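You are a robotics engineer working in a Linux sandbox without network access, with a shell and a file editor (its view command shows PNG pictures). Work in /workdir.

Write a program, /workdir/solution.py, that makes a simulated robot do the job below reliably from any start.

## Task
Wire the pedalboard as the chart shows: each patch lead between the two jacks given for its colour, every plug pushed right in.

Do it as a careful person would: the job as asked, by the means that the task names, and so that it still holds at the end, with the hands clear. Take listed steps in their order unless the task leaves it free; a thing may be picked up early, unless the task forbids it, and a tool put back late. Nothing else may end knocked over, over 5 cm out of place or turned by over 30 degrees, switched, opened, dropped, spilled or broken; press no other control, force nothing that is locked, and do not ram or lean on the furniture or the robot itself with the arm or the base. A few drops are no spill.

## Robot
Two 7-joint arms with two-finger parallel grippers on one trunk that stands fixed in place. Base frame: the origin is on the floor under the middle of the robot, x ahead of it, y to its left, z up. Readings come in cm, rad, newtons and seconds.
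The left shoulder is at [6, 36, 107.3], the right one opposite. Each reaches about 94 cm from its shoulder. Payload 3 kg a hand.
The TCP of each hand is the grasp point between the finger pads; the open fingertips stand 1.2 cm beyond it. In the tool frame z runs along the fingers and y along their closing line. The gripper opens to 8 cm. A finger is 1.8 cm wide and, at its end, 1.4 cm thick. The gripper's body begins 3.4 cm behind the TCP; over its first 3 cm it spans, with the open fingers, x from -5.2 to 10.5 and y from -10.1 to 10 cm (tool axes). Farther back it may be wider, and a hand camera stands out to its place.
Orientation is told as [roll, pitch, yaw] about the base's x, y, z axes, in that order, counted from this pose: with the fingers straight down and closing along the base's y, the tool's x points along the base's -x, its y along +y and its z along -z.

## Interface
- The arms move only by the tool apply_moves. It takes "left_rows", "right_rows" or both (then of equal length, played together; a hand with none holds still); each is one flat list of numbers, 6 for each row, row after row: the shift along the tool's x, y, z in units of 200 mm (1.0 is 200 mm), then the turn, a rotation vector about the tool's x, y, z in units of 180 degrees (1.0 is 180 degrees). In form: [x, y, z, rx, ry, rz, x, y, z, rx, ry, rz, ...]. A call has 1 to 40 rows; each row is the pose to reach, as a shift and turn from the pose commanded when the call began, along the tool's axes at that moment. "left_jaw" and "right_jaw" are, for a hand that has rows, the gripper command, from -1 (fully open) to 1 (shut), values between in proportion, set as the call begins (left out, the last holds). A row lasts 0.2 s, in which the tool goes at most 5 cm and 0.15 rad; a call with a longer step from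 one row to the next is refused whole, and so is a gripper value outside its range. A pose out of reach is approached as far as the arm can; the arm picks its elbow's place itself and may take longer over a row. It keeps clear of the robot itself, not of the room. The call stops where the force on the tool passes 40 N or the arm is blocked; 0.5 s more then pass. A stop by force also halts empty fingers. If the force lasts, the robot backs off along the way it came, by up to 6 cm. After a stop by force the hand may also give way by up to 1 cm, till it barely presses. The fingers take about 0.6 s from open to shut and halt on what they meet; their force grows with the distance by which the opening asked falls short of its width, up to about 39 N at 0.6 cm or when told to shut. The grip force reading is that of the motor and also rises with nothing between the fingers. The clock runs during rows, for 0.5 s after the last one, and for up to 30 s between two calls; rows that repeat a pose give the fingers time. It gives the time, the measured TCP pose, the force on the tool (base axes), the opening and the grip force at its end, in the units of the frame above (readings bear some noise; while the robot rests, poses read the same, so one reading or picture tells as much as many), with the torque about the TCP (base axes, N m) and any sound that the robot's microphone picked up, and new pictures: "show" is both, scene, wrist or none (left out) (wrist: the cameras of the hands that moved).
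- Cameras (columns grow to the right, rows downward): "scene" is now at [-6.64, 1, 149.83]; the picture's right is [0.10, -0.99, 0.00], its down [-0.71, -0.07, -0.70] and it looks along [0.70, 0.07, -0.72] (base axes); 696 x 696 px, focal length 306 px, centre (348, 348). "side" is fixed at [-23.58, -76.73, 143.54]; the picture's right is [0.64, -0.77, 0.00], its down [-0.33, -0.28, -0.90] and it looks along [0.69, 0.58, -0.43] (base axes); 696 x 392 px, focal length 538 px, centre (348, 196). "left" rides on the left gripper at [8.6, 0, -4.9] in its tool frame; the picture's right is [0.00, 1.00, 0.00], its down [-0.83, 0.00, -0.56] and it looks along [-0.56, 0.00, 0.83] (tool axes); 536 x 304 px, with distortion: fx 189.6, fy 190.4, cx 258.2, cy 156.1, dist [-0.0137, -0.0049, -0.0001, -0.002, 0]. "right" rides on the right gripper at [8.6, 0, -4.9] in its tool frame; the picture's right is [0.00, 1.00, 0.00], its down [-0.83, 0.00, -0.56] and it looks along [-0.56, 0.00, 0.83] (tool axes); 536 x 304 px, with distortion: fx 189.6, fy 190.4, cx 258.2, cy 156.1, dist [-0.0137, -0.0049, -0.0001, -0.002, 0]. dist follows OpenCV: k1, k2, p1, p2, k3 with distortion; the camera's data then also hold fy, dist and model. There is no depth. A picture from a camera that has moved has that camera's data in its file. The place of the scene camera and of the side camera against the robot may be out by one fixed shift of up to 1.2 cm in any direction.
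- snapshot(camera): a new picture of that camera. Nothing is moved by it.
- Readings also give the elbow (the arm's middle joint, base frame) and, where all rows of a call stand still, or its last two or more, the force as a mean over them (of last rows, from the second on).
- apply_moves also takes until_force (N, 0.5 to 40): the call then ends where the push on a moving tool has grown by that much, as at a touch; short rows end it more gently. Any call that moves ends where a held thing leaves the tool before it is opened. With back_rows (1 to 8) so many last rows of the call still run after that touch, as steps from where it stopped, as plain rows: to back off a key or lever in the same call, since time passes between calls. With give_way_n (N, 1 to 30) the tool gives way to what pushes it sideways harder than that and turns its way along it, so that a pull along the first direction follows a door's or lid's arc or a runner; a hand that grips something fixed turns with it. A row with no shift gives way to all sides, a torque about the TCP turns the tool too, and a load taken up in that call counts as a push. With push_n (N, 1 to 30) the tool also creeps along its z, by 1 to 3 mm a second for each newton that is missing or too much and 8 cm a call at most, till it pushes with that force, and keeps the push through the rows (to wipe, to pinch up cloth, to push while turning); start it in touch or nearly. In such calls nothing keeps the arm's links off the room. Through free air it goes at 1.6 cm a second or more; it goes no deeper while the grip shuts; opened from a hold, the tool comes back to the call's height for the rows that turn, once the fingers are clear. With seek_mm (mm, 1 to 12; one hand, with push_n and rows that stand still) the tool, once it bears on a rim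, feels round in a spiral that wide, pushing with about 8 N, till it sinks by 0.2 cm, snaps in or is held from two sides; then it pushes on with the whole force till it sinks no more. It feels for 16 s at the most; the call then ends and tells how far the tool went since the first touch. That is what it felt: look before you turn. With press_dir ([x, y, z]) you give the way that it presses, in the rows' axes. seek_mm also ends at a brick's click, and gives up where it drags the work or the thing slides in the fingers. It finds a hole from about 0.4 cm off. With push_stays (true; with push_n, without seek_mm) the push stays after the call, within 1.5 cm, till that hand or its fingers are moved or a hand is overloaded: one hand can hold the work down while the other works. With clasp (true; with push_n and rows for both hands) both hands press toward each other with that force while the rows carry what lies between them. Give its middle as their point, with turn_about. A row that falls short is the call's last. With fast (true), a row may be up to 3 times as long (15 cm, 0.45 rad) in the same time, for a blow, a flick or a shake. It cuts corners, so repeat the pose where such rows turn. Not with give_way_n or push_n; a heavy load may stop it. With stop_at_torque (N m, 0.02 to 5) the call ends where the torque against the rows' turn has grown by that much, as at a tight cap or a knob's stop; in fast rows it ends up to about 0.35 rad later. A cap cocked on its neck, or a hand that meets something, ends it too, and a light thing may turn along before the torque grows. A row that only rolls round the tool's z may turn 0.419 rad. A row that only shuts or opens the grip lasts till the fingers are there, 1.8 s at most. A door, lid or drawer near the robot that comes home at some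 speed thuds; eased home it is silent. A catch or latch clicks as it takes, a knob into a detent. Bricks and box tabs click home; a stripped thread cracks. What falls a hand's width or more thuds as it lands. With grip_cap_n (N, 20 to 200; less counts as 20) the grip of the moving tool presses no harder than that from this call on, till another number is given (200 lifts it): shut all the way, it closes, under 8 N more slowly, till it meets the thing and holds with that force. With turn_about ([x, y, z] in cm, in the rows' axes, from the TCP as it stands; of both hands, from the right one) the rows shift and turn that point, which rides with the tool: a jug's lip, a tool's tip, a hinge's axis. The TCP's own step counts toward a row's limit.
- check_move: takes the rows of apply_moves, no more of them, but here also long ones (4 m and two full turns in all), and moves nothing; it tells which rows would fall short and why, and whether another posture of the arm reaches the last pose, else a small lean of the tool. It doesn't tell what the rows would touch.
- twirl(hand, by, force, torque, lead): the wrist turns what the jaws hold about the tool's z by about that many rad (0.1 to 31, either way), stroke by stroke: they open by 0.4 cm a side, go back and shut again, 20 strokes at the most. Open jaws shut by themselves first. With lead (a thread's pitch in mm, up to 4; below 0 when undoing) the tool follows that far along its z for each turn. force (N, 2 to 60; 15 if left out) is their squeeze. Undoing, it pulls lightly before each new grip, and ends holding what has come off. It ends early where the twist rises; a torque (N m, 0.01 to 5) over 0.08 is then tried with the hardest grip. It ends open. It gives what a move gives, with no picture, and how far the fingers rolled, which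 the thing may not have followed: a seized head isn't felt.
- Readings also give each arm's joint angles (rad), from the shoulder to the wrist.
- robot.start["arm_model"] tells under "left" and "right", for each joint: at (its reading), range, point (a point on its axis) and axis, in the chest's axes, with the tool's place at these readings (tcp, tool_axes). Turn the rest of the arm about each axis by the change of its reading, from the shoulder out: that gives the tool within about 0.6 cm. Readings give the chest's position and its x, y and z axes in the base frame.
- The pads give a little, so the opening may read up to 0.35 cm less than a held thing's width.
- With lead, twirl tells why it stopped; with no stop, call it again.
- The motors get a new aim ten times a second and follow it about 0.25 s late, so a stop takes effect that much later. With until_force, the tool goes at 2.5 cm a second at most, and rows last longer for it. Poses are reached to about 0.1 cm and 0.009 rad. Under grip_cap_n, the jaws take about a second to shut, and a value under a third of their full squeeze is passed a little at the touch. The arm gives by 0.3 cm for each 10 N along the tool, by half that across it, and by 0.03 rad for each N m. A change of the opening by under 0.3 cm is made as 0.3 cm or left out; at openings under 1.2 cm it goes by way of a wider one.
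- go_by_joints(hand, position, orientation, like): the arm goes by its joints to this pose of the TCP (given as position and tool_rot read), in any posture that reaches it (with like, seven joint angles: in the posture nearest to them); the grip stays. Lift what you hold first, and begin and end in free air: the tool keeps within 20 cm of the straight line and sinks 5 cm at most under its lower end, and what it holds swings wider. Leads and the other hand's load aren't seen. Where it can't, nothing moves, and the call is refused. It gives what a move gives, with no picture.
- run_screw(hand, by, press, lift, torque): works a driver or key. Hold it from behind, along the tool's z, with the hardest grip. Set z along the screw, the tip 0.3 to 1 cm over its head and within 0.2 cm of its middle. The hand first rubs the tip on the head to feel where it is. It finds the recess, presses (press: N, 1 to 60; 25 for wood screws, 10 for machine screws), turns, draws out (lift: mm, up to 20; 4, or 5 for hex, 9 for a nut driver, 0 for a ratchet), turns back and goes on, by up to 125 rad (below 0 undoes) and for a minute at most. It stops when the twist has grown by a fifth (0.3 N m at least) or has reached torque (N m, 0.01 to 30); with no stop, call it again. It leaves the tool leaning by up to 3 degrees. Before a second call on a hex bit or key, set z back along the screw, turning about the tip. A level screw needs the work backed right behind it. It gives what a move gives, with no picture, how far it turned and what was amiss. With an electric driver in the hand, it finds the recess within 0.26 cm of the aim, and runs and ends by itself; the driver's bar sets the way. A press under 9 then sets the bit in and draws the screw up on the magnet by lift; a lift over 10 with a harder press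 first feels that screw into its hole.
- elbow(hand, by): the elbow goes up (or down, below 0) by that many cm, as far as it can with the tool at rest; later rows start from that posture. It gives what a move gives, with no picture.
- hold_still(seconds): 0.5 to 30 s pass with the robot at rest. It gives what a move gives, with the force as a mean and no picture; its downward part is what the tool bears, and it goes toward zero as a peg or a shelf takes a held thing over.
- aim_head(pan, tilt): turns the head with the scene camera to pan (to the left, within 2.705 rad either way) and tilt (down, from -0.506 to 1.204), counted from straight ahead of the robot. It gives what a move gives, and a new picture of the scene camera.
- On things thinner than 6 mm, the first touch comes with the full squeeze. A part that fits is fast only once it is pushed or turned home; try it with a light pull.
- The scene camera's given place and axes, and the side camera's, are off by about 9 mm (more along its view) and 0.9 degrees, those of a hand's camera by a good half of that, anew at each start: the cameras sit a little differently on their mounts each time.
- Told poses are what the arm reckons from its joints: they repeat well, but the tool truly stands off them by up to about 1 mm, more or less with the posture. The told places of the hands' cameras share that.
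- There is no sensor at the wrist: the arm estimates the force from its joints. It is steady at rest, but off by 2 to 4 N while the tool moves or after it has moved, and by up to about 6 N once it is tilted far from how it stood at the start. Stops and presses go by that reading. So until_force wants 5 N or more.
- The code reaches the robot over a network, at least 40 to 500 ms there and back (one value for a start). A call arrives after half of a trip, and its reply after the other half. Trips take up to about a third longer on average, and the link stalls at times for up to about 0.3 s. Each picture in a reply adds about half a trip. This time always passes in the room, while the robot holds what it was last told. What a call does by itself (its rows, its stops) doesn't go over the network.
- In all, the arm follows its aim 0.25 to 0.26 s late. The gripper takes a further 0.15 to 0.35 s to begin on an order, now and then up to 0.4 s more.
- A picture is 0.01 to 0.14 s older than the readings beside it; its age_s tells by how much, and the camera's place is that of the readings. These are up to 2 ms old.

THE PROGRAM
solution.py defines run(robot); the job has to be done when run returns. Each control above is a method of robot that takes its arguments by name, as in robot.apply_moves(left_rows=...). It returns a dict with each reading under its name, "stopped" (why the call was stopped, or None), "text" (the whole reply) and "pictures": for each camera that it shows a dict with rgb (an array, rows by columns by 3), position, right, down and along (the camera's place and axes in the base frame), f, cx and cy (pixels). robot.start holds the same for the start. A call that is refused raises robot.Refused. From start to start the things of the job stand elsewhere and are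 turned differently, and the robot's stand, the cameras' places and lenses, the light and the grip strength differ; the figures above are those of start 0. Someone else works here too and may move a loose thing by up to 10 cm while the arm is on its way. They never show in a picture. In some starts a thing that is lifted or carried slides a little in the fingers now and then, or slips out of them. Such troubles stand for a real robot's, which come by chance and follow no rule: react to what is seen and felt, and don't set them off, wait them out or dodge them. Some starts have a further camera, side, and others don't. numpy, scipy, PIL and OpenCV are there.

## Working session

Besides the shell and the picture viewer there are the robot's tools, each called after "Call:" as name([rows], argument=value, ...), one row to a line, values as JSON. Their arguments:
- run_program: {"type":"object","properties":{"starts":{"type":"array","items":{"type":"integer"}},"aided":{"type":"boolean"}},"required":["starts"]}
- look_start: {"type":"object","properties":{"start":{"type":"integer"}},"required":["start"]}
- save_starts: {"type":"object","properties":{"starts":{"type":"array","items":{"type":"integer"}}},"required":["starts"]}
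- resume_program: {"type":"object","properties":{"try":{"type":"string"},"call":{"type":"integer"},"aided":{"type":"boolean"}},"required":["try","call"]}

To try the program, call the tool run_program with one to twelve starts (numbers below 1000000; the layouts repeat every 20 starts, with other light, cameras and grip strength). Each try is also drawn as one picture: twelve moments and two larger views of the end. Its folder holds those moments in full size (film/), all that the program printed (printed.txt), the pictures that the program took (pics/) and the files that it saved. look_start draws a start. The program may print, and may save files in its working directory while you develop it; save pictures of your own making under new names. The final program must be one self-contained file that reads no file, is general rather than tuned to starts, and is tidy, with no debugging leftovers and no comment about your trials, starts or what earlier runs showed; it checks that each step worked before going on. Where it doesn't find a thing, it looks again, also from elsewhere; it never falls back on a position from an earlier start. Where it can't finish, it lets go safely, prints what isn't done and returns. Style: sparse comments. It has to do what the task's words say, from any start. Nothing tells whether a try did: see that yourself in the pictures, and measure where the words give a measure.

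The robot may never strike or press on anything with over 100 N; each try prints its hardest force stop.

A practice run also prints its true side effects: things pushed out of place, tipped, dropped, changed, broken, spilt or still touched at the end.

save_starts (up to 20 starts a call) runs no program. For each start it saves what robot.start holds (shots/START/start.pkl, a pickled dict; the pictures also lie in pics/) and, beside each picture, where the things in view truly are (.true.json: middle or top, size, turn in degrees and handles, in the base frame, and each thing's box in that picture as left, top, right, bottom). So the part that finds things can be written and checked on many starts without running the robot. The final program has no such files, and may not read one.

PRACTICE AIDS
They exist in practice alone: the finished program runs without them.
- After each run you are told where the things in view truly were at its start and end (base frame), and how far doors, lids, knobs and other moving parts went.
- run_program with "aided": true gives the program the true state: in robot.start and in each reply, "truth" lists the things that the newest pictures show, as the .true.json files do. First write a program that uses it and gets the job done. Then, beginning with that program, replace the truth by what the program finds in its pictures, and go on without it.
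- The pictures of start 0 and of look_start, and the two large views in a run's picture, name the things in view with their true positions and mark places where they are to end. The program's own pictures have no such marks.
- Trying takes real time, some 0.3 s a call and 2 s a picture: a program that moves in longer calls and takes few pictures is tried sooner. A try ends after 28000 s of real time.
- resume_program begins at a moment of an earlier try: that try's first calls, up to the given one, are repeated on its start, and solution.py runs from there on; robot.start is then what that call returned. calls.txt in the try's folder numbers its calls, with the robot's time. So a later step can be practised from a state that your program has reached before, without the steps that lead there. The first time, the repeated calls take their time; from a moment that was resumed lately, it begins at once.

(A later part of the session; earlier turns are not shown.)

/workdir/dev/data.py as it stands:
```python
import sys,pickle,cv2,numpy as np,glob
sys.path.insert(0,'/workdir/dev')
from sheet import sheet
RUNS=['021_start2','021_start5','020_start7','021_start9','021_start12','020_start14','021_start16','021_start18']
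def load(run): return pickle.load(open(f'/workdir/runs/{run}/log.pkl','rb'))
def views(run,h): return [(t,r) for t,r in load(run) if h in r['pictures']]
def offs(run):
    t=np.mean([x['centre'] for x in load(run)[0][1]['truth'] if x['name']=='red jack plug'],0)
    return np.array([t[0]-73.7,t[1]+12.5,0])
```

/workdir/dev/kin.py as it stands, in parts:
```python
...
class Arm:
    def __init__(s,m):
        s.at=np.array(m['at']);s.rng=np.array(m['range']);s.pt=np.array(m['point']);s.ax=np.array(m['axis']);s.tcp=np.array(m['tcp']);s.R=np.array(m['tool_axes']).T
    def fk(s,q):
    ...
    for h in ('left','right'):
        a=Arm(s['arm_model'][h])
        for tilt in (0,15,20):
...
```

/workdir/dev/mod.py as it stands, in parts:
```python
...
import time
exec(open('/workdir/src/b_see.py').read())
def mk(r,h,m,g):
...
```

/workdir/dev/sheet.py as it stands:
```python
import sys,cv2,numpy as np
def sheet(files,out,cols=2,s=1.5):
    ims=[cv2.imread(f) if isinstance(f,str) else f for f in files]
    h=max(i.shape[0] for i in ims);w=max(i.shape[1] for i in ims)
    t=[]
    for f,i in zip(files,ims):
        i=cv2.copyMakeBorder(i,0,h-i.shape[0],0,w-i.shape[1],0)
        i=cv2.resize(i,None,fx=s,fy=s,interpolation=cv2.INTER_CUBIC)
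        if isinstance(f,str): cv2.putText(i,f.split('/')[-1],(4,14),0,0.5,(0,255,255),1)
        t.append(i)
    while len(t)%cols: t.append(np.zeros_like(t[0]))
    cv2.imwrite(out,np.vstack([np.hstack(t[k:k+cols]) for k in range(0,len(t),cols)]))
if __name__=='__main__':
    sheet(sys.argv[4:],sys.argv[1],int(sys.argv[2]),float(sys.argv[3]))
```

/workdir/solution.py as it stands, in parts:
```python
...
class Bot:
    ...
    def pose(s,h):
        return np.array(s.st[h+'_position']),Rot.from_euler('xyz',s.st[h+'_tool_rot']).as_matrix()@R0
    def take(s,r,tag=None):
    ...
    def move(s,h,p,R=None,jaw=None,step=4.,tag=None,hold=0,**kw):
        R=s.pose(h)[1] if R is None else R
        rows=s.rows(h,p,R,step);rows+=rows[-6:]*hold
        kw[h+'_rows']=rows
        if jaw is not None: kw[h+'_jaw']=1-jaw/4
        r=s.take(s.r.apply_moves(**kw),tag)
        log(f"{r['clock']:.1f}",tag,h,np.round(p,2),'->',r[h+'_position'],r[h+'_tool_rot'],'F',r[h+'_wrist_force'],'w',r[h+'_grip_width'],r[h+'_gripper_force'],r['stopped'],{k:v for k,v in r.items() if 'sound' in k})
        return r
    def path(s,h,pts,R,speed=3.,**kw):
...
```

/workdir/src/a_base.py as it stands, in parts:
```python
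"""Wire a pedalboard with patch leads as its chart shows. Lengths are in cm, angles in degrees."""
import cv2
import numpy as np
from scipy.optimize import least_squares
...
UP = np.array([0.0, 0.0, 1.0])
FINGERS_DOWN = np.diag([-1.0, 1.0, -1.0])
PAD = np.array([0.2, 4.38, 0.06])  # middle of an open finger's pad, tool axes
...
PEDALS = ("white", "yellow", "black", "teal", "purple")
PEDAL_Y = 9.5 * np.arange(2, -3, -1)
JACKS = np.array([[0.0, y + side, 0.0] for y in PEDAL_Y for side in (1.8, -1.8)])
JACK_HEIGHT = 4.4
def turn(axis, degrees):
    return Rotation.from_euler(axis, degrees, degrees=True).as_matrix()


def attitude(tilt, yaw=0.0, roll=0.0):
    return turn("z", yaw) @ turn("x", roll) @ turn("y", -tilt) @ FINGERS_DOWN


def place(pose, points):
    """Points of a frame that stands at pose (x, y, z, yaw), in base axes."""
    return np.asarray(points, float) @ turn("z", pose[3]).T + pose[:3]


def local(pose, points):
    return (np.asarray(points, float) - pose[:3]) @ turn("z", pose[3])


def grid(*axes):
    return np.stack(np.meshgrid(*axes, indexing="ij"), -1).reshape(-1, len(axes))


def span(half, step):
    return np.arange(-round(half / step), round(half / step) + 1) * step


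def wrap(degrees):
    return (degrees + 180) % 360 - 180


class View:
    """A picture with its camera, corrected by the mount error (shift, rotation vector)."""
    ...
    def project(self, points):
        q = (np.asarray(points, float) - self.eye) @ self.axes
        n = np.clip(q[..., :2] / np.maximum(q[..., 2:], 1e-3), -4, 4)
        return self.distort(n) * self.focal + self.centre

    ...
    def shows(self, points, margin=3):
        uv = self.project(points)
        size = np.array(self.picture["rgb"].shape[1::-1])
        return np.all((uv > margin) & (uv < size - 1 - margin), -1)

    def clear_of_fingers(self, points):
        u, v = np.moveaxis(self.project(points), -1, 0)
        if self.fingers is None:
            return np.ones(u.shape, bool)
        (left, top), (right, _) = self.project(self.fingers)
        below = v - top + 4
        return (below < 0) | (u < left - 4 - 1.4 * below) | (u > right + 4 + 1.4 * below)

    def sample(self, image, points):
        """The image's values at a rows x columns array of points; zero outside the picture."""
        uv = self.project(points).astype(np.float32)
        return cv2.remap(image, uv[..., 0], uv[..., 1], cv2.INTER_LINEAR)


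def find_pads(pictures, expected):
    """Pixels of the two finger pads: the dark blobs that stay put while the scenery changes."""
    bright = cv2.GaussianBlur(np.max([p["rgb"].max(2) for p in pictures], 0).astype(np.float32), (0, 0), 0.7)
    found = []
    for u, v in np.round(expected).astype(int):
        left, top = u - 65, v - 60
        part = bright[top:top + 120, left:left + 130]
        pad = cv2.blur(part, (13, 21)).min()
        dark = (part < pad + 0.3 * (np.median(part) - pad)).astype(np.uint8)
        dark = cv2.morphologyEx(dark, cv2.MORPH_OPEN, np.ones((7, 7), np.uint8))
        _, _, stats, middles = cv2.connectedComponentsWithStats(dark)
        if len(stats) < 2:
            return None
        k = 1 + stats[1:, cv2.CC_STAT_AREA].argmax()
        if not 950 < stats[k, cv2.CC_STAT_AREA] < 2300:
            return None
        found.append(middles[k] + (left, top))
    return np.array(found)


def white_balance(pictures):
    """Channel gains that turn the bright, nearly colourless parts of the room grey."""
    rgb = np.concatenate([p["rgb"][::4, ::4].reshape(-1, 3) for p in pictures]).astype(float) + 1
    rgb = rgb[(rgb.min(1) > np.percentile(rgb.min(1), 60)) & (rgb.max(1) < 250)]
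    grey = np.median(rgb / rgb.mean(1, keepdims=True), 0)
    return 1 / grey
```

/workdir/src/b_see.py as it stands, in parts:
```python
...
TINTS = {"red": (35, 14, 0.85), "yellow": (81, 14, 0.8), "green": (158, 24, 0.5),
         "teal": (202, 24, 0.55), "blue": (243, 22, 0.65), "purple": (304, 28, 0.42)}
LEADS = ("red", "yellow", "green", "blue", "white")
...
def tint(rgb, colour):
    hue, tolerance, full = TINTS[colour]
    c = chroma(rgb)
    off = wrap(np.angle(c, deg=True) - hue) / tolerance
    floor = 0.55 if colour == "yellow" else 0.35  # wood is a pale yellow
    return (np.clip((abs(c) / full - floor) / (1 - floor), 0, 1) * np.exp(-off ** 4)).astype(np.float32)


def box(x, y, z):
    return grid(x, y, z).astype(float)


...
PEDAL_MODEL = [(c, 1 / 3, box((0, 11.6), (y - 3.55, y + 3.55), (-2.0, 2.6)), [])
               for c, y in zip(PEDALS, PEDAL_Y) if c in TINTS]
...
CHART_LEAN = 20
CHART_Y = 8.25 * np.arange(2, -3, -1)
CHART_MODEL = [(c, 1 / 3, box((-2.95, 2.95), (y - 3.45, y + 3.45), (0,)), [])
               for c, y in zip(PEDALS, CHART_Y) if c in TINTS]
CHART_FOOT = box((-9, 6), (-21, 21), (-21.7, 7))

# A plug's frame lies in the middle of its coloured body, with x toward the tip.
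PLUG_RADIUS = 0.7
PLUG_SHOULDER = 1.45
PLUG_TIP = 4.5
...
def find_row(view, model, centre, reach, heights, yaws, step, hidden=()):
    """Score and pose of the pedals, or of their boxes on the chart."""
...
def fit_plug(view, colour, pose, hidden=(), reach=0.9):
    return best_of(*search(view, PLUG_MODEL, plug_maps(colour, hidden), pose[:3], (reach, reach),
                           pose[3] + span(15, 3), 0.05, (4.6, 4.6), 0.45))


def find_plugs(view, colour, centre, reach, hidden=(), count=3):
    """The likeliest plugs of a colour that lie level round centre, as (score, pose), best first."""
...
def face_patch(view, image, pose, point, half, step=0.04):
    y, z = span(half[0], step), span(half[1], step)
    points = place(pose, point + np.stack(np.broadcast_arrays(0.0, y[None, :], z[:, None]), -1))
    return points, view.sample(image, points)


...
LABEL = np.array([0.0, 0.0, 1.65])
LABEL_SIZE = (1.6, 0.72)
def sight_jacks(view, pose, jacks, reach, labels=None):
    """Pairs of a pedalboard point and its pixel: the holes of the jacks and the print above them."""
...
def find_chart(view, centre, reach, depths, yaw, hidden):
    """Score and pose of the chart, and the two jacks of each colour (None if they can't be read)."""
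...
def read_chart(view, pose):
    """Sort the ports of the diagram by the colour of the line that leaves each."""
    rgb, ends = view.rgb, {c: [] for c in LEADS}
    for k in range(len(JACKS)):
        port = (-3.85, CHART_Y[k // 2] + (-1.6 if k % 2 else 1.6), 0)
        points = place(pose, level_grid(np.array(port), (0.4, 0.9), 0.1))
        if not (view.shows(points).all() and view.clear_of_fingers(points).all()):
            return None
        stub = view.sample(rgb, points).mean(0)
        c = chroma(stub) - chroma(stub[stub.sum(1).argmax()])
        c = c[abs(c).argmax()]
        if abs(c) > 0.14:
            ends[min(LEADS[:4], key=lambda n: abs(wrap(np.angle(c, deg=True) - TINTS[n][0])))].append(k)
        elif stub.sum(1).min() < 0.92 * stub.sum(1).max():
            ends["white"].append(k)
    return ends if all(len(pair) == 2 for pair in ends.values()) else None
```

View /workdir/v/a.png

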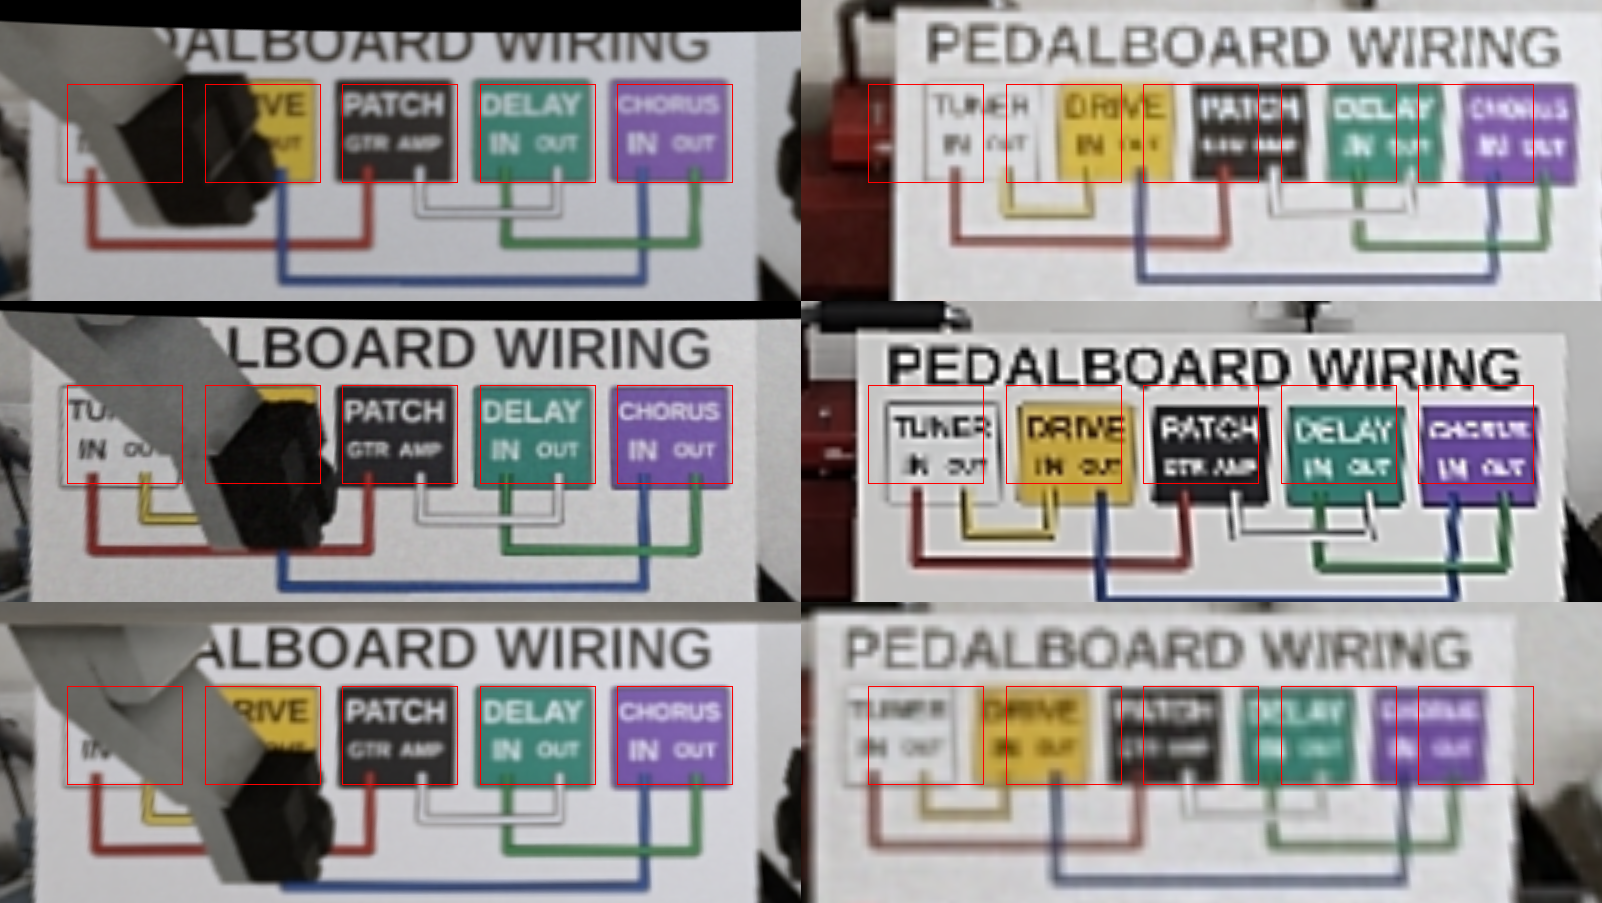

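```bash
cd /workdir; python3 - <<'E'
s=open('src/b_see.py').read()
s=s.replace("CHART_Y = 8.25 *","CHART_Y = 8.0 *").replace("(y - 3.45, y + 3.45), (0,))","(y - 3.35, y + 3.35), (0,))")
s=s.replace("port = (-3.85, CHART_Y[k // 2] + (-1.6 if k % 2 else 1.6), 0)","port = (-3.8, CHART_Y[k // 2] + (-1.58 if k % 2 else 1.58), 0)")
s=s.replace("CHART_FOOT = box((-9, 6), (-21, 21), (-21.7, 7))\n","CHART_BULK = np.array([[x, y, z] for x, z in ((-8.3, -22), (8, -22), (2.5, 7), (8, 7)) for y in (-21, 21)])\n")
s+='''

def fit_pose(residuals, start, spread):
    """Robust fit to pixel residuals, near start; gives the values and which pixels agree."""
    def scaled(x):
        return np.r_[residuals(x).ravel() / 0.4, (x - start) / spread]

    x = least_squares(scaled, start, loss="soft_l1", x_scale=spread).x
    return x, np.linalg.norm(residuals(x), axis=1) < 1.5


def colours_agree(view, pose):
    """Whether the pedals in sight have the colours that they should have at this pose."""
    rgb = view.rgb
    for colour, y in zip(PEDALS, PEDAL_Y):
        points = place(pose, grid((0.0,), y + span(3, 0.5), (0.8, 2.4)))
        points = points[view.shows(points) & view.clear_of_fingers(points)][None]
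        if points.shape[1] > 16:
            front = view.sample(rgb, points)
            share = {c: (tint(front, c) > 0.25).mean() for c in PEDALS if c in TINTS}
            if share.pop(colour, 1) < 0.25 or max(share.values()) > 0.6:
                return False
    return True
'''
open('src/b_see.py','w').write(s)
E
cat > src/c_arm.py <<'E'


class Trouble(Exception):
    """A step that did not work."""


class Arm:
    def __init__(self, robot, side):
        self.robot, self.side = robot, side
        self.mount, self.gain = np.zeros(6), np.ones(3)
        self.home = np.array([42.0, 52.0 if side == "left" else -52.0, 108.0])
        self.hold = None
        model = robot.start["arm_model"][side]
        joints = np.array(model["point"])
        self.shoulder = joints[0] + robot.start["chest position"]
        self.length = np.linalg.norm(joints[3] - joints[1]) + np.linalg.norm(joints[4] - joints[3])
        wrist = np.array(model["tool_axes"]) @ (joints[5] - model["tcp"])
        self.wrist = np.hypot(wrist[0], wrist[1]), wrist[2]
        self.picture = None
        self.read(robot.start)

    def read(self, reply):
        self.position = np.array(reply[self.side + "_position"])
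        self.axes = Rotation.from_euler("xyz", reply[self.side + "_tool_rot"]).as_matrix() @ FINGERS_DOWN
        self.force = np.array(reply[self.side + "_wrist_force"])
        self.width = reply[self.side + "_grip_width"]
        self.stopped = reply.get("stopped")
        self.snapped = "snap" in str(reply.get("heard"))
        self.picture = (reply.get("pictures") or {}).get(self.side)
        DBG.reply(self, reply)  #D

    def reaches(self, position, axes, spare=2.0):
        aside, behind = self.wrist
        d = (position - self.shoulder) @ axes + (0, 0, behind)
        return np.hypot(np.hypot(d[0], d[1]) - aside, d[2]) < self.length - spare

    def tool_points(self, points):
        return self.position + np.asarray(points) @ self.axes.T

    def view(self):
        if self.picture is None:
            self.read(self.robot.snapshot(camera=self.side))
        outer = self.width / 2 + 1.4
        return View(self.picture, self.mount, self.gain, self.tool_points([(0.9, -outer, 1.2), (0.9, outer, 1.2)]))

    def play(self, poses, opening=None, look=False, **options):
        """Run through poses, one a row. Rows add to the last command, so they also undo its error."""
        for first in range(0, len(poses), 40):
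            rows = [np.r_[(p - self.position) @ self.axes / 20,
                          Rotation.from_matrix(self.axes.T @ a).as_rotvec() / np.pi] for p, a in poses[first:first + 40]]
            call = {self.side + "_rows": np.ravel(rows).tolist(), **options}
            if opening is not None:
                call[self.side + "_jaw"] = 1 - opening / 4
            if look and first + 40 >= len(poses):
                call["show"] = "wrist"
            self.read(self.robot.apply_moves(**call))
            if self.stopped:
                break

    def move(self, *stations, step=4.4, rest=0, **options):
        """Go through (position, axes) stations, starting and ending gently; step is cm a row at most."""
        stations = [(self.position, self.axes), *stations]
        turns = [Rotation.from_matrix(a.T @ b).as_rotvec() for (_, a), (_, b) in zip(stations, stations[1:])]
        shifts = np.diff([p for p, _ in stations], axis=0)
        rows = np.maximum(np.linalg.norm(shifts, axis=1) / step, np.linalg.norm(turns, axis=1) / 0.14) + 1e-6
        marks = np.r_[0, np.cumsum(rows)]
        ramp = min(3, int(marks[-1] / 2))
        pace = np.convolve(np.ones(int(np.ceil(marks[-1]))), np.ones(ramp + 1))
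        poses = []
        for at in np.interp(np.cumsum(pace) / pace.sum() * marks[-1], marks, np.arange(len(marks))):
            k = min(int(at), len(turns) - 1)
            position, axes = stations[k]
            poses.append((position + (at - k) * shifts[k], axes @ Rotation.from_rotvec((at - k) * turns[k]).as_matrix()))
        self.play(poses + poses[-1:] * (rest + options.get("look", 0)), **options)

    def shift(self, by, **options):
        self.move((self.position + by, self.axes), **options)

    def grip(self, opening, **options):
        """Set the fingers, and give them time till they rest."""
        for _ in range(3):
            before = self.width
            self.play([(self.position, self.axes)] * 5, opening, **options)
            if abs(self.width - opening) < 0.35 or abs(self.width - before) < 0.05 or (opening == 0 and self.width < 1.45):
                return
E
cat > src/d_job.py <<'E'


TILT = 15
HOLD = np.array([0.25, 0.0, -0.84])  # a held plug's middle from the TCP, along and above its heading
HOME_DEPTH = -PLUG_SHOULDER - HOLD[0]  # TCP from the pedal's front when the plug is right in
STIFFNESS = 30.0  # N/cm
HAND = np.vstack([grid(np.linspace(-3.4, 3.4, 5), np.linspace(-10.1, 10, 21), (-3.4, -5)),
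                  grid((-5.2,), np.linspace(-6, 6, 7), (-3.4, -5)),
                  grid((6, 8, 10.5), (-2.5, 0, 2.5), (-3.4, -5))])
TWIST = (5, 10, 5, 0, -5, -10, -5, 0) * 2


def heading(yaw):
    return turn("z", yaw)[:, 0]


class Job:
    def __init__(self, robot):
        self.robot = robot
        self.arms = [Arm(robot, "left"), Arm(robot, "right")]
        self.pedals = self.bench = self.chart = None
        self.wiring, self.labels = {}, {}
        self.loose = {colour: [] for colour in LEADS}
        self.plugged = {}

    @property
    def level(self):
        """Height of the axis of a plug that lies on the boards."""
        return self.pedals[2] - JACK_HEIGHT + PLUG_RADIUS

    # Getting about

    def travel(self, arm, position, axes, **options):
        """Go to a pose by way of a height that clears the pedals, with the other arm out of the way."""
        for other in self.arms:
            if other is not arm:
                self.park(other)
        self.cross(arm, position, axes, **options)

    def cross(self, arm, position, axes, **options):
        stations = []
        if self.pedals is not None:
            clear = self.pedals[2] + 8.5
            if arm.position[2] < clear - 0.5:
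                stations.append((np.r_[arm.position[:2], clear], arm.axes))
            if position[2] < clear - 0.5:
                stations.append((np.r_[position[:2], clear], axes))
        arm.move(*stations, (position, axes), **options)
        if arm.stopped or np.linalg.norm(arm.position - position) > 1.5:
            raise Trouble(f"the {arm.side} hand was held up ({arm.stopped})")

    def park(self, arm, **options):
        if np.linalg.norm(arm.position - arm.home) > 2:
            self.cross(arm, arm.home, attitude(0), **options)

    def look(self, arm, position, axes, **options):
        """A view from this pose, or from as near to it as the arm reaches."""
        while not arm.reaches(position, axes):
            position = position + 0.02 * (arm.shoulder - position) * (1, 1, 0)
        self.travel(arm, position, axes, look=True, **options)
        return arm.view()

    def nearer_first(self, point):
        return sorted(self.arms, key=lambda arm: np.linalg.norm(arm.shoulder - point[:3]))

    # Finding things

    def survey(self):
        album = {arm: [arm.view()] for arm in self.arms}
        for arm in self.arms:
            self.park(arm, opening=8, look=True)
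            album[arm].append(arm.view())
        self.glance()
        first, second = self.nearer_first(self.pedals)
        side = np.sign(local(self.pedals, second.shoulder)[1])
        for arm, spots in ((first, ((-17, 0, 20, 0), (-6, -12 * side, 9, 15), (-15, 0, 11, 15), (-6, 12 * side, 9, 15))),
                           (second, ((-17, 22 * side, 17, 0), (-7, 19 * side, 9, 15), (-12, 28 * side, 10, 15)))):
            views = [self.look(arm, place(self.pedals, spot[:3]), attitude(spot[3], self.pedals[3])) for spot in spots]
            album[arm] += views
            if arm is second:
                album[arm] += [self.chart_view(arm, 0), self.table_view(arm, place(self.chart, (-17, 0, 0)), 18)]
            self.calibrate(arm, album[arm], views, arm is first)
        self.bench = self.pedals.copy()
        self.read_wiring([self.corrected(second, album[second][-2])])
        for colour in LEADS:
            self.spot(self.corrected(second, album[second][-1]), colour, place(self.chart, (-17, 0, 0)), (16, 26))
        for colour in LEADS:
            if not self.loose[colour]:
                self.hunt(colour)
        ends = [local(self.bench, plug[:3])[1] for plugs in self.loose.values() for plug in plugs]
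        nearest = min(ends, key=abs, default=-30)
        self.seam = (nearest + np.sign(nearest) * 24) / 2
        self.extent = min(ends + [-22]), max(ends + [22])
        DBG.log("survey", self.pedals, self.chart, self.wiring, self.loose, self.seam)  #D

    def glance(self):
        """Find the pedals and the chart roughly with the head camera."""
        for pan, tilt in ((0, 0.72), (0.45, 0.7), (-0.45, 0.7), (0, 0.5), (0, 0.95)):
            reply = self.robot.aim_head(pan=pan, tilt=tilt)
            picture = reply["pictures"]["scene"]
            view = View(picture, gain=white_balance([picture]))
            score, pedals = find_row(view, PEDAL_MODEL, (65, 0, 80), (30, 55), np.arange(68, 94, 3.0), span(16, 8), 0.8)
            chart_score, chart, _ = find_chart(view, pedals[:3] * (1, 0, 1) + (20, 0, 15), (25, 60), span(24, 4),
                                               pedals[3], [place(pedals, box((-2, 14), (-26, 26), (-4, 4)))])
            DBG.log("glance", score, pedals, chart_score, chart)  #D
            if score > 0.4 and chart_score > 0.25:
                self.pedals, self.chart = pedals, chart
                return
        raise Trouble("the pedalboard and the chart were not found")

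    @staticmethod
    def corrected(arm, view):
        return View(view.picture, arm.mount, arm.gain, view.fingers)

    def calibrate(self, arm, album, views, with_pedals):
        """Fit the camera's mount to the finger pads and the jacks, and with it the pedalboard's pose."""
        for tilt in (-25, 45, None):
            pads = arm.tool_points([PAD * (1, -1, 1), PAD])
            picture = arm.view().picture
            pixels = find_pads([view.picture for view in album], View(picture).project(pads))
            if pixels is not None:
                break
            if tilt is None:
                raise Trouble(f"the {arm.side} camera does not show its fingers")
            album.append(self.look(arm, place(self.pedals, (-8, 0, 25)), attitude(tilt)))
        arm.gain = white_balance([view.picture for view in album])
        spread = np.r_[[0.5] * 3, [0.007] * 3]
        arm.mount, _ = fit_pose(lambda m: View(picture, m).project(pads) - pixels, np.zeros(6), spread)
        if with_pedals:
            _, self.pedals = find_row(self.corrected(arm, views[0]), PEDAL_MODEL, self.pedals[:3], (8, 8),
                                      self.pedals[2] + span(5, 1), self.pedals[3] + span(4, 4), 0.5)
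        for reach in (1.1, 0.5):
            sights = [(view.picture, sight_jacks(self.corrected(arm, view), self.pedals, range(len(JACKS)), reach))
                      for view in views]
            sights = [(p, *map(np.array, zip(*pairs))) for p, pairs in sights if pairs]

            def residuals(x):
                return np.vstack([View(picture, x[:6]).project(pads) - pixels] +
                                 [View(p, x[:6]).project(place(x[6:], at)) - seen for p, at, seen in sights])

            x, good = fit_pose(residuals, np.r_[np.zeros(6), self.pedals],
                               np.r_[spread, np.array([2, 2, 2, 4]) * (1 if with_pedals else 0.03)])
            DBG.log("calibrate", arm.side, x[:3], np.degrees(x[3:6]), x[6:], good.sum(), len(good), residuals(x).std(), residuals(x)[:2].ravel())  #D
            if good.sum() < 9:
                raise Trouble("the jacks were not found")
            arm.mount = x[:6]
            if with_pedals:
                self.pedals = x[6:]
        if with_pedals:
            for k, jack in enumerate(JACKS):
                at = place(self.pedals, jack + LABEL)
                view = min((self.corrected(arm, view) for view in views), key=lambda v: np.linalg.norm(v.eye - at))
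                self.labels[k] = face_patch(view, view.rgb.sum(2), self.pedals, jack + LABEL, LABEL_SIZE)[1]

    def pedal_bulk(self):
        parts = [box((-0.3, 12), (-24, 24), (-JACK_HEIGHT, 2.8)), box((2, 12), (-23, 23), (0, 4.1))]
        parts += [JACKS[k] + box((-4.2, 0), (-0.9, 0.9), (-0.9, 0.9)) for k in self.plugged]
        return [place(self.pedals, part) for part in parts]

    def chart_view(self, arm, aside):
        return self.look(arm, place(self.chart, (-21, aside, 16)), attitude(28, self.chart[3]))

    def read_wiring(self, views):
        for aside in (0, 0, 7, -7):
            view = views.pop() if views else self.chart_view(self.nearer_first(self.chart)[0], aside)
            for yaw in self.chart[3] + np.array([0, 7, -7, 14, -14]):
                score, chart, wiring = find_chart(view, self.chart[:3], (12, 12), span(9, 1.5), yaw, self.pedal_bulk())
                DBG.log("chart", score, chart, wiring)  #D
                if score > 0.3 and wiring:
                    self.chart, self.wiring = chart, wiring
                    return
        raise Trouble("the chart could not be read")

    def track(self, view):
        """Update the pedalboard's pose from a close view; False if it is not where it was."""
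        pose = self.pedals
        free = [k for k in range(len(JACKS)) if k not in self.plugged]
        for reach in (1.2, 0.4):
            pairs = sight_jacks(view, pose, free, reach, self.labels)
            if len(pairs) < 4:
                return False
            at, seen = map(np.array, zip(*pairs))
            x, good = fit_pose(lambda x: view.project(place(np.insert(x, 2, pose[2]), at)) - seen,
                               pose[[0, 1, 3]], np.array([1.0, 1.0, 1.5]))
            pose = np.insert(x, 2, pose[2])
        agree = colours_agree(view, pose)
        DBG.log("track", pose, good.sum(), len(good), agree, np.ptp(at[good, 1]) if good.any() else 0)  #D
        if good.sum() < 4 or np.ptp(at[good, 1]) < 5 or not agree:
            return False
        self.pedals = pose
        return True

    def face(self, arm, k, aside):
        """Look at the pedals from above jack k and measure where they are."""
        for attempt in range(4):
            view = self.look(arm, place(self.pedals, JACKS[k] + (-6, aside * (-1) ** attempt, 8.5)),
                             attitude(TILT, self.pedals[3]))
            if self.track(view):
                return view
            view = self.look(arm, place(self.pedals, JACKS[k] * 0.6 + (-8, 0, 19)), attitude(0, self.pedals[3]))
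            score, pose = find_row(view, PEDAL_MODEL, self.pedals[:3], (14, 14), self.pedals[2:3],
                                   self.pedals[3] + span(24, 6), 0.5)
            DBG.log("refind", score, pose)  #D
            if score > 0.3:
                self.pedals = pose
        raise Trouble("the pedalboard is out of sight")

    def table_view(self, arm, point, height=13.0):
        point = np.r_[point[:2], self.level + height]
        return self.look(arm, point + (7.5 - 0.62 * height) * heading(self.bench_yaw), attitude(0, self.bench_yaw))

    @property
    def bench_yaw(self):
        return (self.pedals if self.bench is None else self.bench)[3]

    def hidden(self):
        return self.pedal_bulk() + [place(self.chart, CHART_BULK)]

    def missing(self, colour):
        return [k for k in self.wiring[colour] if k not in self.plugged]

    def spot(self, view, colour, point, reach=(14, 16)):
        found = find_plugs(view, colour, np.r_[point[:2], self.level], reach, self.hidden())
        DBG.log("spot", colour, [(round(s, 2), p) for s, p in found])  #D
        self.loose[colour] = [pose for score, pose in found if score > 0.47][:len(self.missing(colour))]
        return self.loose[colour]

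    def hunt(self, colour):
        """Look for a lead's loose plugs where they should be, then all along the boards."""
        known = self.loose[colour]
        near = np.mean([plug[:3] for plug in known], 0) if known else place(self.chart, (-17, 0, 0))
        ends = local(self.bench, place(self.chart, [(0, -21, 0), (0, 21, 0)]))[:, 1]
        sweep = [place(self.bench, (-4, y, 0)) for y in np.arange(min(*ends, -24), max(*ends, 24) + 14, 14)]
        for point in [near] + sorted(sweep, key=lambda p: np.linalg.norm(p - near)):
            if self.spot(self.table_view(self.viewer(point), point, 13 if point is near else 17), colour, point):
                return
        raise Trouble(f"no loose {colour} plug was found")

    def viewer(self, point):
        """The arm to look at a point with: one that is out already, if it gets there."""
        above = np.r_[point[:2], self.level + 13]
        able = [arm for arm in self.nearer_first(point) if arm.reaches(above, attitude(0))]
        out = [arm for arm in able if np.linalg.norm(arm.position - arm.home) > 2]
        return (out + able + self.nearer_first(point))[0]

    # Planning

    def room(self, lanes, done, waiting):
        """Free width beside each lane in front of the pedals, given the leads that are in or still wait."""
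        spans = [(self.seam, self.seam)]
        for colour in done:
            ys = local(self.bench, place(self.pedals, JACKS[self.wiring[colour]]))[:, 1]
            spans.append((ys.min() - 2, ys.max() + 2))
        for colour in waiting:
            if self.loose[colour]:
                ys = local(self.bench, np.array(self.loose[colour])[:, :3])[:, 1]
                spans.append((ys.min() - 1, ys.max() + 1))
        return np.min([np.maximum(low - lanes, lanes - high) for low, high in spans], 0)

    def lanes(self):
        return np.arange(self.extent[0], self.extent[1], 0.5)

    def landing(self, jack, done, waiting):
        """Merit and lane of the best place for the loose plug while its mate goes into this jack."""
        lanes = self.lanes()
        apart = abs(lanes - local(self.bench, place(self.pedals, JACKS[jack]))[1])
        merit = np.minimum(self.room(lanes, done, waiting), 7) - 0.1 * abs(apart - 12)
        merit -= 2 * np.maximum(0, 10 - apart) + 2 * np.maximum(0, apart - 20)
        return merit.max(), lanes[merit.argmax()]

    def order(self):
        def merit(leads):
            return sum(max(self.landing(k, leads[:n], leads[n + 1:])[0] for k in self.wiring[colour])
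                       for n, colour in enumerate(leads))

        def distance(colour):
            return min(np.linalg.norm(plug[:3] - self.pedals[:3]) for plug in self.loose[colour])

        return max(itertools.permutations(sorted(LEADS, key=distance)), key=lambda leads: round(merit(leads)))

    def others(self, colour):
        """The other leads that are in, and those that are not."""
        done = [c for c in LEADS if c != colour and c in self.plugged.values()]
        return done, [c for c in LEADS if c != colour and self.missing(c)]

    def clearance(self, position, axes, opening, plug):
        """How far the hand stays from the pedals, the chart and the other plugs."""
        fingers = grid((-0.9, 0, 0.9), np.outer((-1, 1), opening / 2 + np.array([0, 0.7, 1.4])).ravel(), (1.2, 0.2))
        points = position + np.vstack([HAND, fingers]) @ axes.T
        blocks = [(self.pedals, (0, -22.6, -5), (12, 22.6, 2.6)), (self.pedals, (2, -22, 0), (12, 22, 4.1)),
                  (self.pedals, (0, -24, -5), (12, 24, -2))]
        blocks += [(self.pedals, JACKS[k] - (5, 0.7, 0.7), JACKS[k] + 0.7) for k in self.plugged]
        blocks += [(other, (-2.2, -0.55, -0.7), (PLUG_TIP, 0.55, 0.7)) for plugs in self.loose.values()
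                   for other in plugs if np.linalg.norm(other[:3] - plug[:3]) > 1.2]
        gaps = [np.maximum(low - local(pose, points), local(pose, points) - high).max(1) for pose, low, high in blocks]
        sheet = local(self.chart, points)
        gaps.append(np.maximum((sheet @ turn("y", CHART_LEAN - 90))[:, 2] - 0.7, abs(sheet[:, 1]) - 21))
        return np.min(gaps)

    def grasp_for(self, arm, plug, skews=(0, 10, 20, 30, 38)):
        """The straightest free grasp of a lying plug, as (position, axes, opening, skew), or None."""
        for skew in skews:
            options = []
            least = 1.4 / np.cos(np.radians(skew)) + 1.8 * np.tan(np.radians(skew)) + 0.7
            for yaw, roll, spare in itertools.product({plug[3] + skew, plug[3] - skew}, (0, 4, -4), (0, 0.8)):
                axes = attitude(TILT, yaw, roll)
                position = plug[:3] - turn("z", yaw) @ turn("x", roll) @ HOLD + abs(roll) * 0.02 * UP
                gap = self.clearance(position, axes, least + spare, plug)
                if gap > 0.2 and abs(wrap(yaw)) < 125 and arm.reaches(position, axes):
                    options.append((min(gap, 0.9) + 0.3 * spare - 0.03 * abs(roll), (position, axes, least + spare, skew)))
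            if options:
                return max(options, key=lambda option: option[0])[1]
        return None

    def at_jack(self, k, depth, tilt=TILT, drop=-HOLD[2]):
        return place(self.pedals, JACKS[k] + (depth, 0, drop)), attitude(tilt, self.pedals[3])

    def at_lane(self, lane, back=8.5):
        """A lying plug's pose in a lane, clear of the pedals."""
        front = min(0, local(self.bench, self.pedals[:3])[0])
        return np.r_[place(self.bench, (front - back, lane, 0))[:2], self.level, self.bench[3]]

    def serves(self, arm, k):
        return arm.reaches(*self.at_jack(k, HOME_DEPTH), spare=3)

    # Handling

    def pick(self, arm, colour, plug):
        for attempt in range(5):
            grasp = self.grasp_for(arm, plug)
            if grasp is None:
                raise Trouble(f"the {colour} plug cannot be grasped where it lies")
            position, axes, opening, skew = grasp
            off = np.linalg.norm(arm.position + 4 * -UP - position)
            if attempt and off < 0.7 and abs(arm.width - opening) < 0.5 and np.trace(axes.T @ arm.axes) > 2.97:
                break
            if off > 4:
                self.travel(arm, position + 4 * UP, axes, opening=opening, look=True)
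            else:
                arm.move((position + 4 * UP, axes), step=2, rest=2, opening=opening, look=True)
            score, seen = fit_plug(arm.view(), colour, plug, self.hidden(), 1.5)
            DBG.log("fit", colour, round(score, 2), seen, "skew", skew, "open", opening)  #D
            if score < 0.45:
                raise Trouble(f"the {colour} plug is not where it was")
            self.loose[colour] = [seen if other is plug else other for other in self.loose[colour]]
            plug = seen
        arm.move((position + 1.9 * UP, axes), step=1.5, opening=opening)
        arm.move((position, axes), step=0.45, until_force=7)
        if arm.position[2] > position[2] + 0.25:
            arm.shift(5 * UP)
            raise Trouble(f"something lies beside the {colour} plug")
        arm.grip(0, look=True)
        if not 1.1 < arm.width < 1.42:
            self.release(arm, opening)
            raise Trouble(f"the {colour} plug was not caught")
        self.loose[colour] = [other for other in self.loose[colour] if other is not plug]
        arm.hold = Hold(colour, np.degrees(np.arcsin(-arm.axes[2, 0])), arm.position[2] - self.level, plug)
        DBG.log("held", arm.hold, arm.width)  #D

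    def release(self, arm, opening):
        arm.grip(opening)
        arm.hold = None
        arm.move((np.r_[arm.position[:2], arm.position[2] + 3], arm.axes), step=1.5)

    def check_hold(self, arm):
        if arm.width < 1.1:
            colour, arm.hold = arm.hold.colour, None
            self.loose[colour].append(np.r_[arm.position[:2], self.level, 0])
            raise Trouble(f"the {colour} plug slipped out")

    def put_down(self, arm, plug):
        hold = arm.hold
        position, axes = plug[:3] - HOLD[0] * heading(plug[3]) + hold.drop * UP, attitude(hold.tilt, plug[3])
        self.travel(arm, position + 2 * UP, axes, step=3)
        arm.move((position + 0.05 * UP, axes), step=0.45, until_force=7)
        self.loose[hold.colour].append(plug)
        self.release(arm, 2.8)

    def swing_over(self, arm, lane, toward):
        """Lift the lead till its other plug hangs free, and lay that down in the lane, tip ahead."""
        hold, yaw = arm.hold, self.bench[3]
        ahead, raised = heading(yaw), attitude(HANG_TILT, yaw)
        mate = (self.loose[hold.colour] or [hold.taken_from])[0]
        spot = self.at_lane(lane)
        aside = np.sign(toward - lane) * heading(yaw + 90)

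        def over(point, forward, height):
            return np.r_[point[:2], self.level + height] + forward * ahead

        arm.move((over(arm.position, 0, 9), arm.axes), (over(mate, -2, 28), raised), (over(mate, 1, HANG), raised), step=3.2)
        self.check_hold(arm)
        arm.move((over(spot, LEAD, HANG), raised), step=2.6, rest=4)
        DBG.scene(self.robot, "hang")  #D
        self.check_hold(arm)
        arm.move(*[(over(spot, LEAD - back, height) + across * aside, attitude(tilt, yaw))
                   for back, across, height, tilt in LAY], step=1.8)
        self.loose[hold.colour] = [spot]
        self.check_hold(arm)

    def insert(self, arm, k, away):
        hold = arm.hold
        self.face(arm, k, 3.5 * away)
        self.check_hold(arm)
        clear = HOME_DEPTH - PLUG_TIP + PLUG_SHOULDER

        def pose(depth):
            return self.at_jack(k, depth, hold.tilt, hold.drop + 0.04)

        position, axes = pose(clear - 2)
        arm.move((position + 3 * UP, axes), (position, axes), step=2.5)
        arm.move(pose(clear - 1.2), step=0.5)
        arm.move(pose(clear - 0.6), step=0.4, look=True)
        self.check_hold(arm)
        rest = arm.force
        arm.move(pose(HOME_DEPTH + 0.3), step=0.2, until_force=8)
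        depth = local(self.pedals, arm.position)[0]
        DBG.log("push", k, round(depth - HOME_DEPTH, 2), arm.force - rest, arm.snapped)  #D
        if depth < clear + 0.6:
            arm.move(pose(clear - 1.5), step=1)
            self.put_down(arm, hold.taken_from)
            raise Trouble(f"the {hold.colour} plug missed its jack")
        self.plugged[k] = hold.colour
        if not self.drive_home(arm, k, rest):
            raise Trouble(f"the {hold.colour} plug did not snap in")

    def drive_home(self, arm, k, rest):
        """Twist the plug in, which takes too little push to shift the pedalboard, and let go."""
        ahead, snapped = heading(self.pedals[3]), arm.snapped

        def push():
            return (rest - arm.force) @ ahead

        for _ in range(14):
            if snapped or local(self.pedals, arm.position)[0] > HOME_DEPTH + 1.2:
                break
            advance = np.clip(0.3 + (8 - push()) / STIFFNESS, 0.05, 0.55)
            axis = arm.position - arm.hold.drop * UP
            poses = []
            for n, angle in enumerate(TWIST, 1):
                twist = Rotation.from_rotvec(np.radians(angle) * ahead).as_matrix()
                poses.append((axis + twist @ (arm.position - axis) + advance * n / len(TWIST) * ahead, twist @ arm.axes))
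            arm.play(poses)
            snapped = arm.snapped
            DBG.log("twist", round(advance, 2), local(self.pedals, arm.position) - JACKS[k] - (HOME_DEPTH, 0, 0), arm.force - rest, snapped)  #D
        if push() < 7:
            arm.shift((9 - push()) / STIFFNESS * ahead, step=0.2)
            DBG.log("seat", local(self.pedals, arm.position) - JACKS[k] - (HOME_DEPTH, 0, 0), arm.force - rest)  #D
        arm.shift(-max(push() - 2, 0) / STIFFNESS * ahead)
        self.release(arm, 2.2)
        return snapped

    # The job

    def step(self, colour):
        """Get one of the lead's loose plugs into its jack, or nearer to it."""
        self.hunt(colour)
        jacks, plugs = self.missing(colour), self.loose[colour]
        done, waiting = self.others(colour)
        plans = []
        for arm, plug, k in itertools.product(self.arms, plugs, jacks):
            grasp = self.grasp_for(arm, plug)
            if grasp:
                merit, lane = self.landing(k, done, waiting)
                merit = merit if len(jacks) == 2 else 0
                merit += 6 * self.serves(arm, k) - 0.1 * grasp[3] - 0.01 * np.linalg.norm(plug[:3] - arm.shoulder)
                plans.append((merit, arm, plug, k, lane))
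        if not plans:
            raise Trouble(f"no {colour} plug can be grasped")
        _, arm, plug, k, lane = max(plans, key=lambda plan: plan[0])
        DBG.log("PLAN", colour, arm.side, plug, k, lane, self.serves(arm, k))  #D
        self.pick(arm, colour, plug)
        target = local(self.bench, place(self.pedals, JACKS[k]))[1]
        if not self.serves(arm, k):
            self.pass_on(arm, target, lane, len(jacks) == 2)
            return
        if len(jacks) == 2:
            self.swing_over(arm, lane, target)
        else:
            lane = local(self.bench, place(self.pedals, JACKS[sum(self.wiring[colour]) - k]))[1]
        self.insert(arm, k, np.sign(target - lane))

    def pass_on(self, arm, target, lane, whole):
        """Lay the held plug, and its mate if that is loose, where the other hand can take over."""
        lanes = self.lanes()
        others = self.others(arm.hold.colour)
        axes = attitude(TILT, self.bench[3])
        shared = np.array([all(a.reaches(self.at_lane(y)[:3] + UP, axes, 3) for a in self.arms) for y in lanes])
        plans = []
        for beside in (8, -8) if whole else (0,):
            room = np.minimum(self.room(lanes, *others) + 2, self.room(lanes + beside, *others))
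            merit = np.minimum(room, 5) - 0.05 * abs(lanes + beside - lane) - 100 * ~shared
            plans.append((merit.max(), lanes[merit.argmax()], beside))
        _, mine, beside = max(plans)
        DBG.log("pass", mine, beside)  #D
        if whole:
            self.swing_over(arm, mine + beside, mine)
        self.put_down(arm, self.at_lane(mine, 7))

    def wire(self, colour):
        for _ in range(9):
            if not self.missing(colour):
                return
            try:
                self.step(colour)
            except Trouble as trouble:
                print(f"{trouble}; trying again")
                DBG.log("TROUBLE", trouble)  #D
                self.let_go()

    def let_go(self):
        for arm in self.arms:
            if arm.hold:
                self.put_down(arm, arm.hold.taken_from)


def run(robot):
    job = Job(robot)
    try:
        job.survey()
        order = job.order()
        DBG.log("order", order)  #D
        for colour in order:
            job.wire(colour)
        for k in (1, 4, 5, 8):  #D
            job.face(job.nearer_first(job.pedals)[0], k, 0)  #D
    except Trouble as trouble:
        print(trouble)
    finally:  #D
        DBG.save()  #D
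    for arm in job.arms:
        job.park(arm)
    print("plugged", len(job.plugged))
E
cat > src/dbg.py <<'E'


import pickle, sys, time
class Dbg:
    def __init__(s):
        s.f=open('log.txt','w');s.items=[];s.clock=0;s.n=0
        np.set_printoptions(precision=2,suppress=True,linewidth=250)
    def log(s,*a):
        print('%6.1f'%s.clock,*[round(float(x),2) if isinstance(x,(float,np.floating)) else x for x in a],file=s.f,flush=True)
    def reply(s,arm,r):
        s.clock=r.get('clock',s.clock);s.n+=1
        fr=sys._getframe(2);names=[]
        while fr and len(names)<8: names.append(fr.f_code.co_name);fr=fr.f_back
        tag='<'.join([n for n in names if n not in('play','move','read','cross','travel','look','wire','run','<module>','step')][:2])
        extra=''
        if arm.picture is not None:
            s.items.append((tag,arm.side,arm.mount.copy(),arm.gain.copy(),{k:v for k,v in r.items() if k not in('text','arm_model')}))
            extra='pic%d'%(len(s.items)-1)
            if arm.width<1.5 or arm.hold:
                T=[t for t in r.get('truth',[]) if 'plug' in t['name'] and np.linalg.norm(np.array(t['centre'])-arm.position)<4]
                for t in sorted(T,key=lambda t:np.linalg.norm(np.array(t['centre'])-arm.position))[:1]:
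                    extra+=' inhand %s tilt %s'%((np.array(t['centre'])-arm.position)@arm.axes@attitude(15).T,t['tilt'])
        s.log('   .',tag,arm.side[0],arm.position,np.round(np.degrees(r[arm.side+'_tool_rot']),1),arm.force,arm.width,r.get('heard') or '',(arm.stopped or '')[:60],extra)
    def scene(s,robot,tag):
        if 'truth' not in robot.start: return
        r=robot.snapshot(camera='scene');s.log(tag,[(t['name'][0],t['centre'],t['tilt']) for t in r['truth'] if 'plug' in t['name'] and t['centre'][2]>77.5 and abs(t['centre'][2]-80.3)>0.15])
    def save(s): pickle.dump(s.items,open('log.pkl','wb'))
DBG=Dbg()
E
cat > build.py <<'E'
import sys,re
final='final' in sys.argv
parts=['a_base','b_see']+([] if final else ['dbg'])+['c_arm','d_job']+[a for a in sys.argv[1:] if a!='final']
s=''.join(open(f'/workdir/src/{p}.py').read() for p in parts)
if final: s=''.join(l for l in s.splitlines(True) if not l.rstrip().endswith('#D'))
open('/workdir/solution.py','w').write(s)
compile(s,'solution.py','exec');print(len(s.splitlines()),'lines')
E
python3 - <<'E'
s=open('/workdir/src/a_base.py').read()
s=s.replace('import cv2\n','import itertools\nfrom collections import namedtuple\n\nimport cv2\n')
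open('/workdir/src/a_base.py','w').write(s)
s=open('/workdir/src/d_job.py').read()
s=s.replace('''TWIST = (5''','''HANG_TILT, HANG, LEAD = 55, 47, 8.5
LAY = ((0, 0, 41, 55), (7, 0, 34, 45), (11, 0, 26, 30), (11, 2, 18, 15))
Hold = namedtuple("Hold", "colour tilt drop taken_from")
TWIST = (5''')
open('/workdir/src/d_job.py','w').write(s)
E
cat > src/x1.py <<'E'

def run(robot):
    job = Job(robot)
    try:
        job.survey()
        DBG.log("order", job.order())
        job.wire("yellow")
    finally:
        DBG.save()
E
python3 build.py x1; grep -o '"truth.*' /dev/null; python3 -c "
import sys;sys.path.insert(0,'dev')
from data import *
print([k for k in load('020_start7')[2][1]])"
```

```text
1043 lines
['stopped', 'clock', 'left_position', 'left_tool_rot', 'left_wrist_force', 'left_moment', 'left_grip_width', 'left_gripper_force', 'left_joint angles', 'left_elbow', 'right_position', 'right_tool_rot', 'right_wrist_force', 'right_moment', 'right_grip_width', 'right_gripper_force', 'right_joint angles', 'right_elbow', 'chest position', 'chest axes', 'head pan, tilt', 'truth', 'pictures']
```

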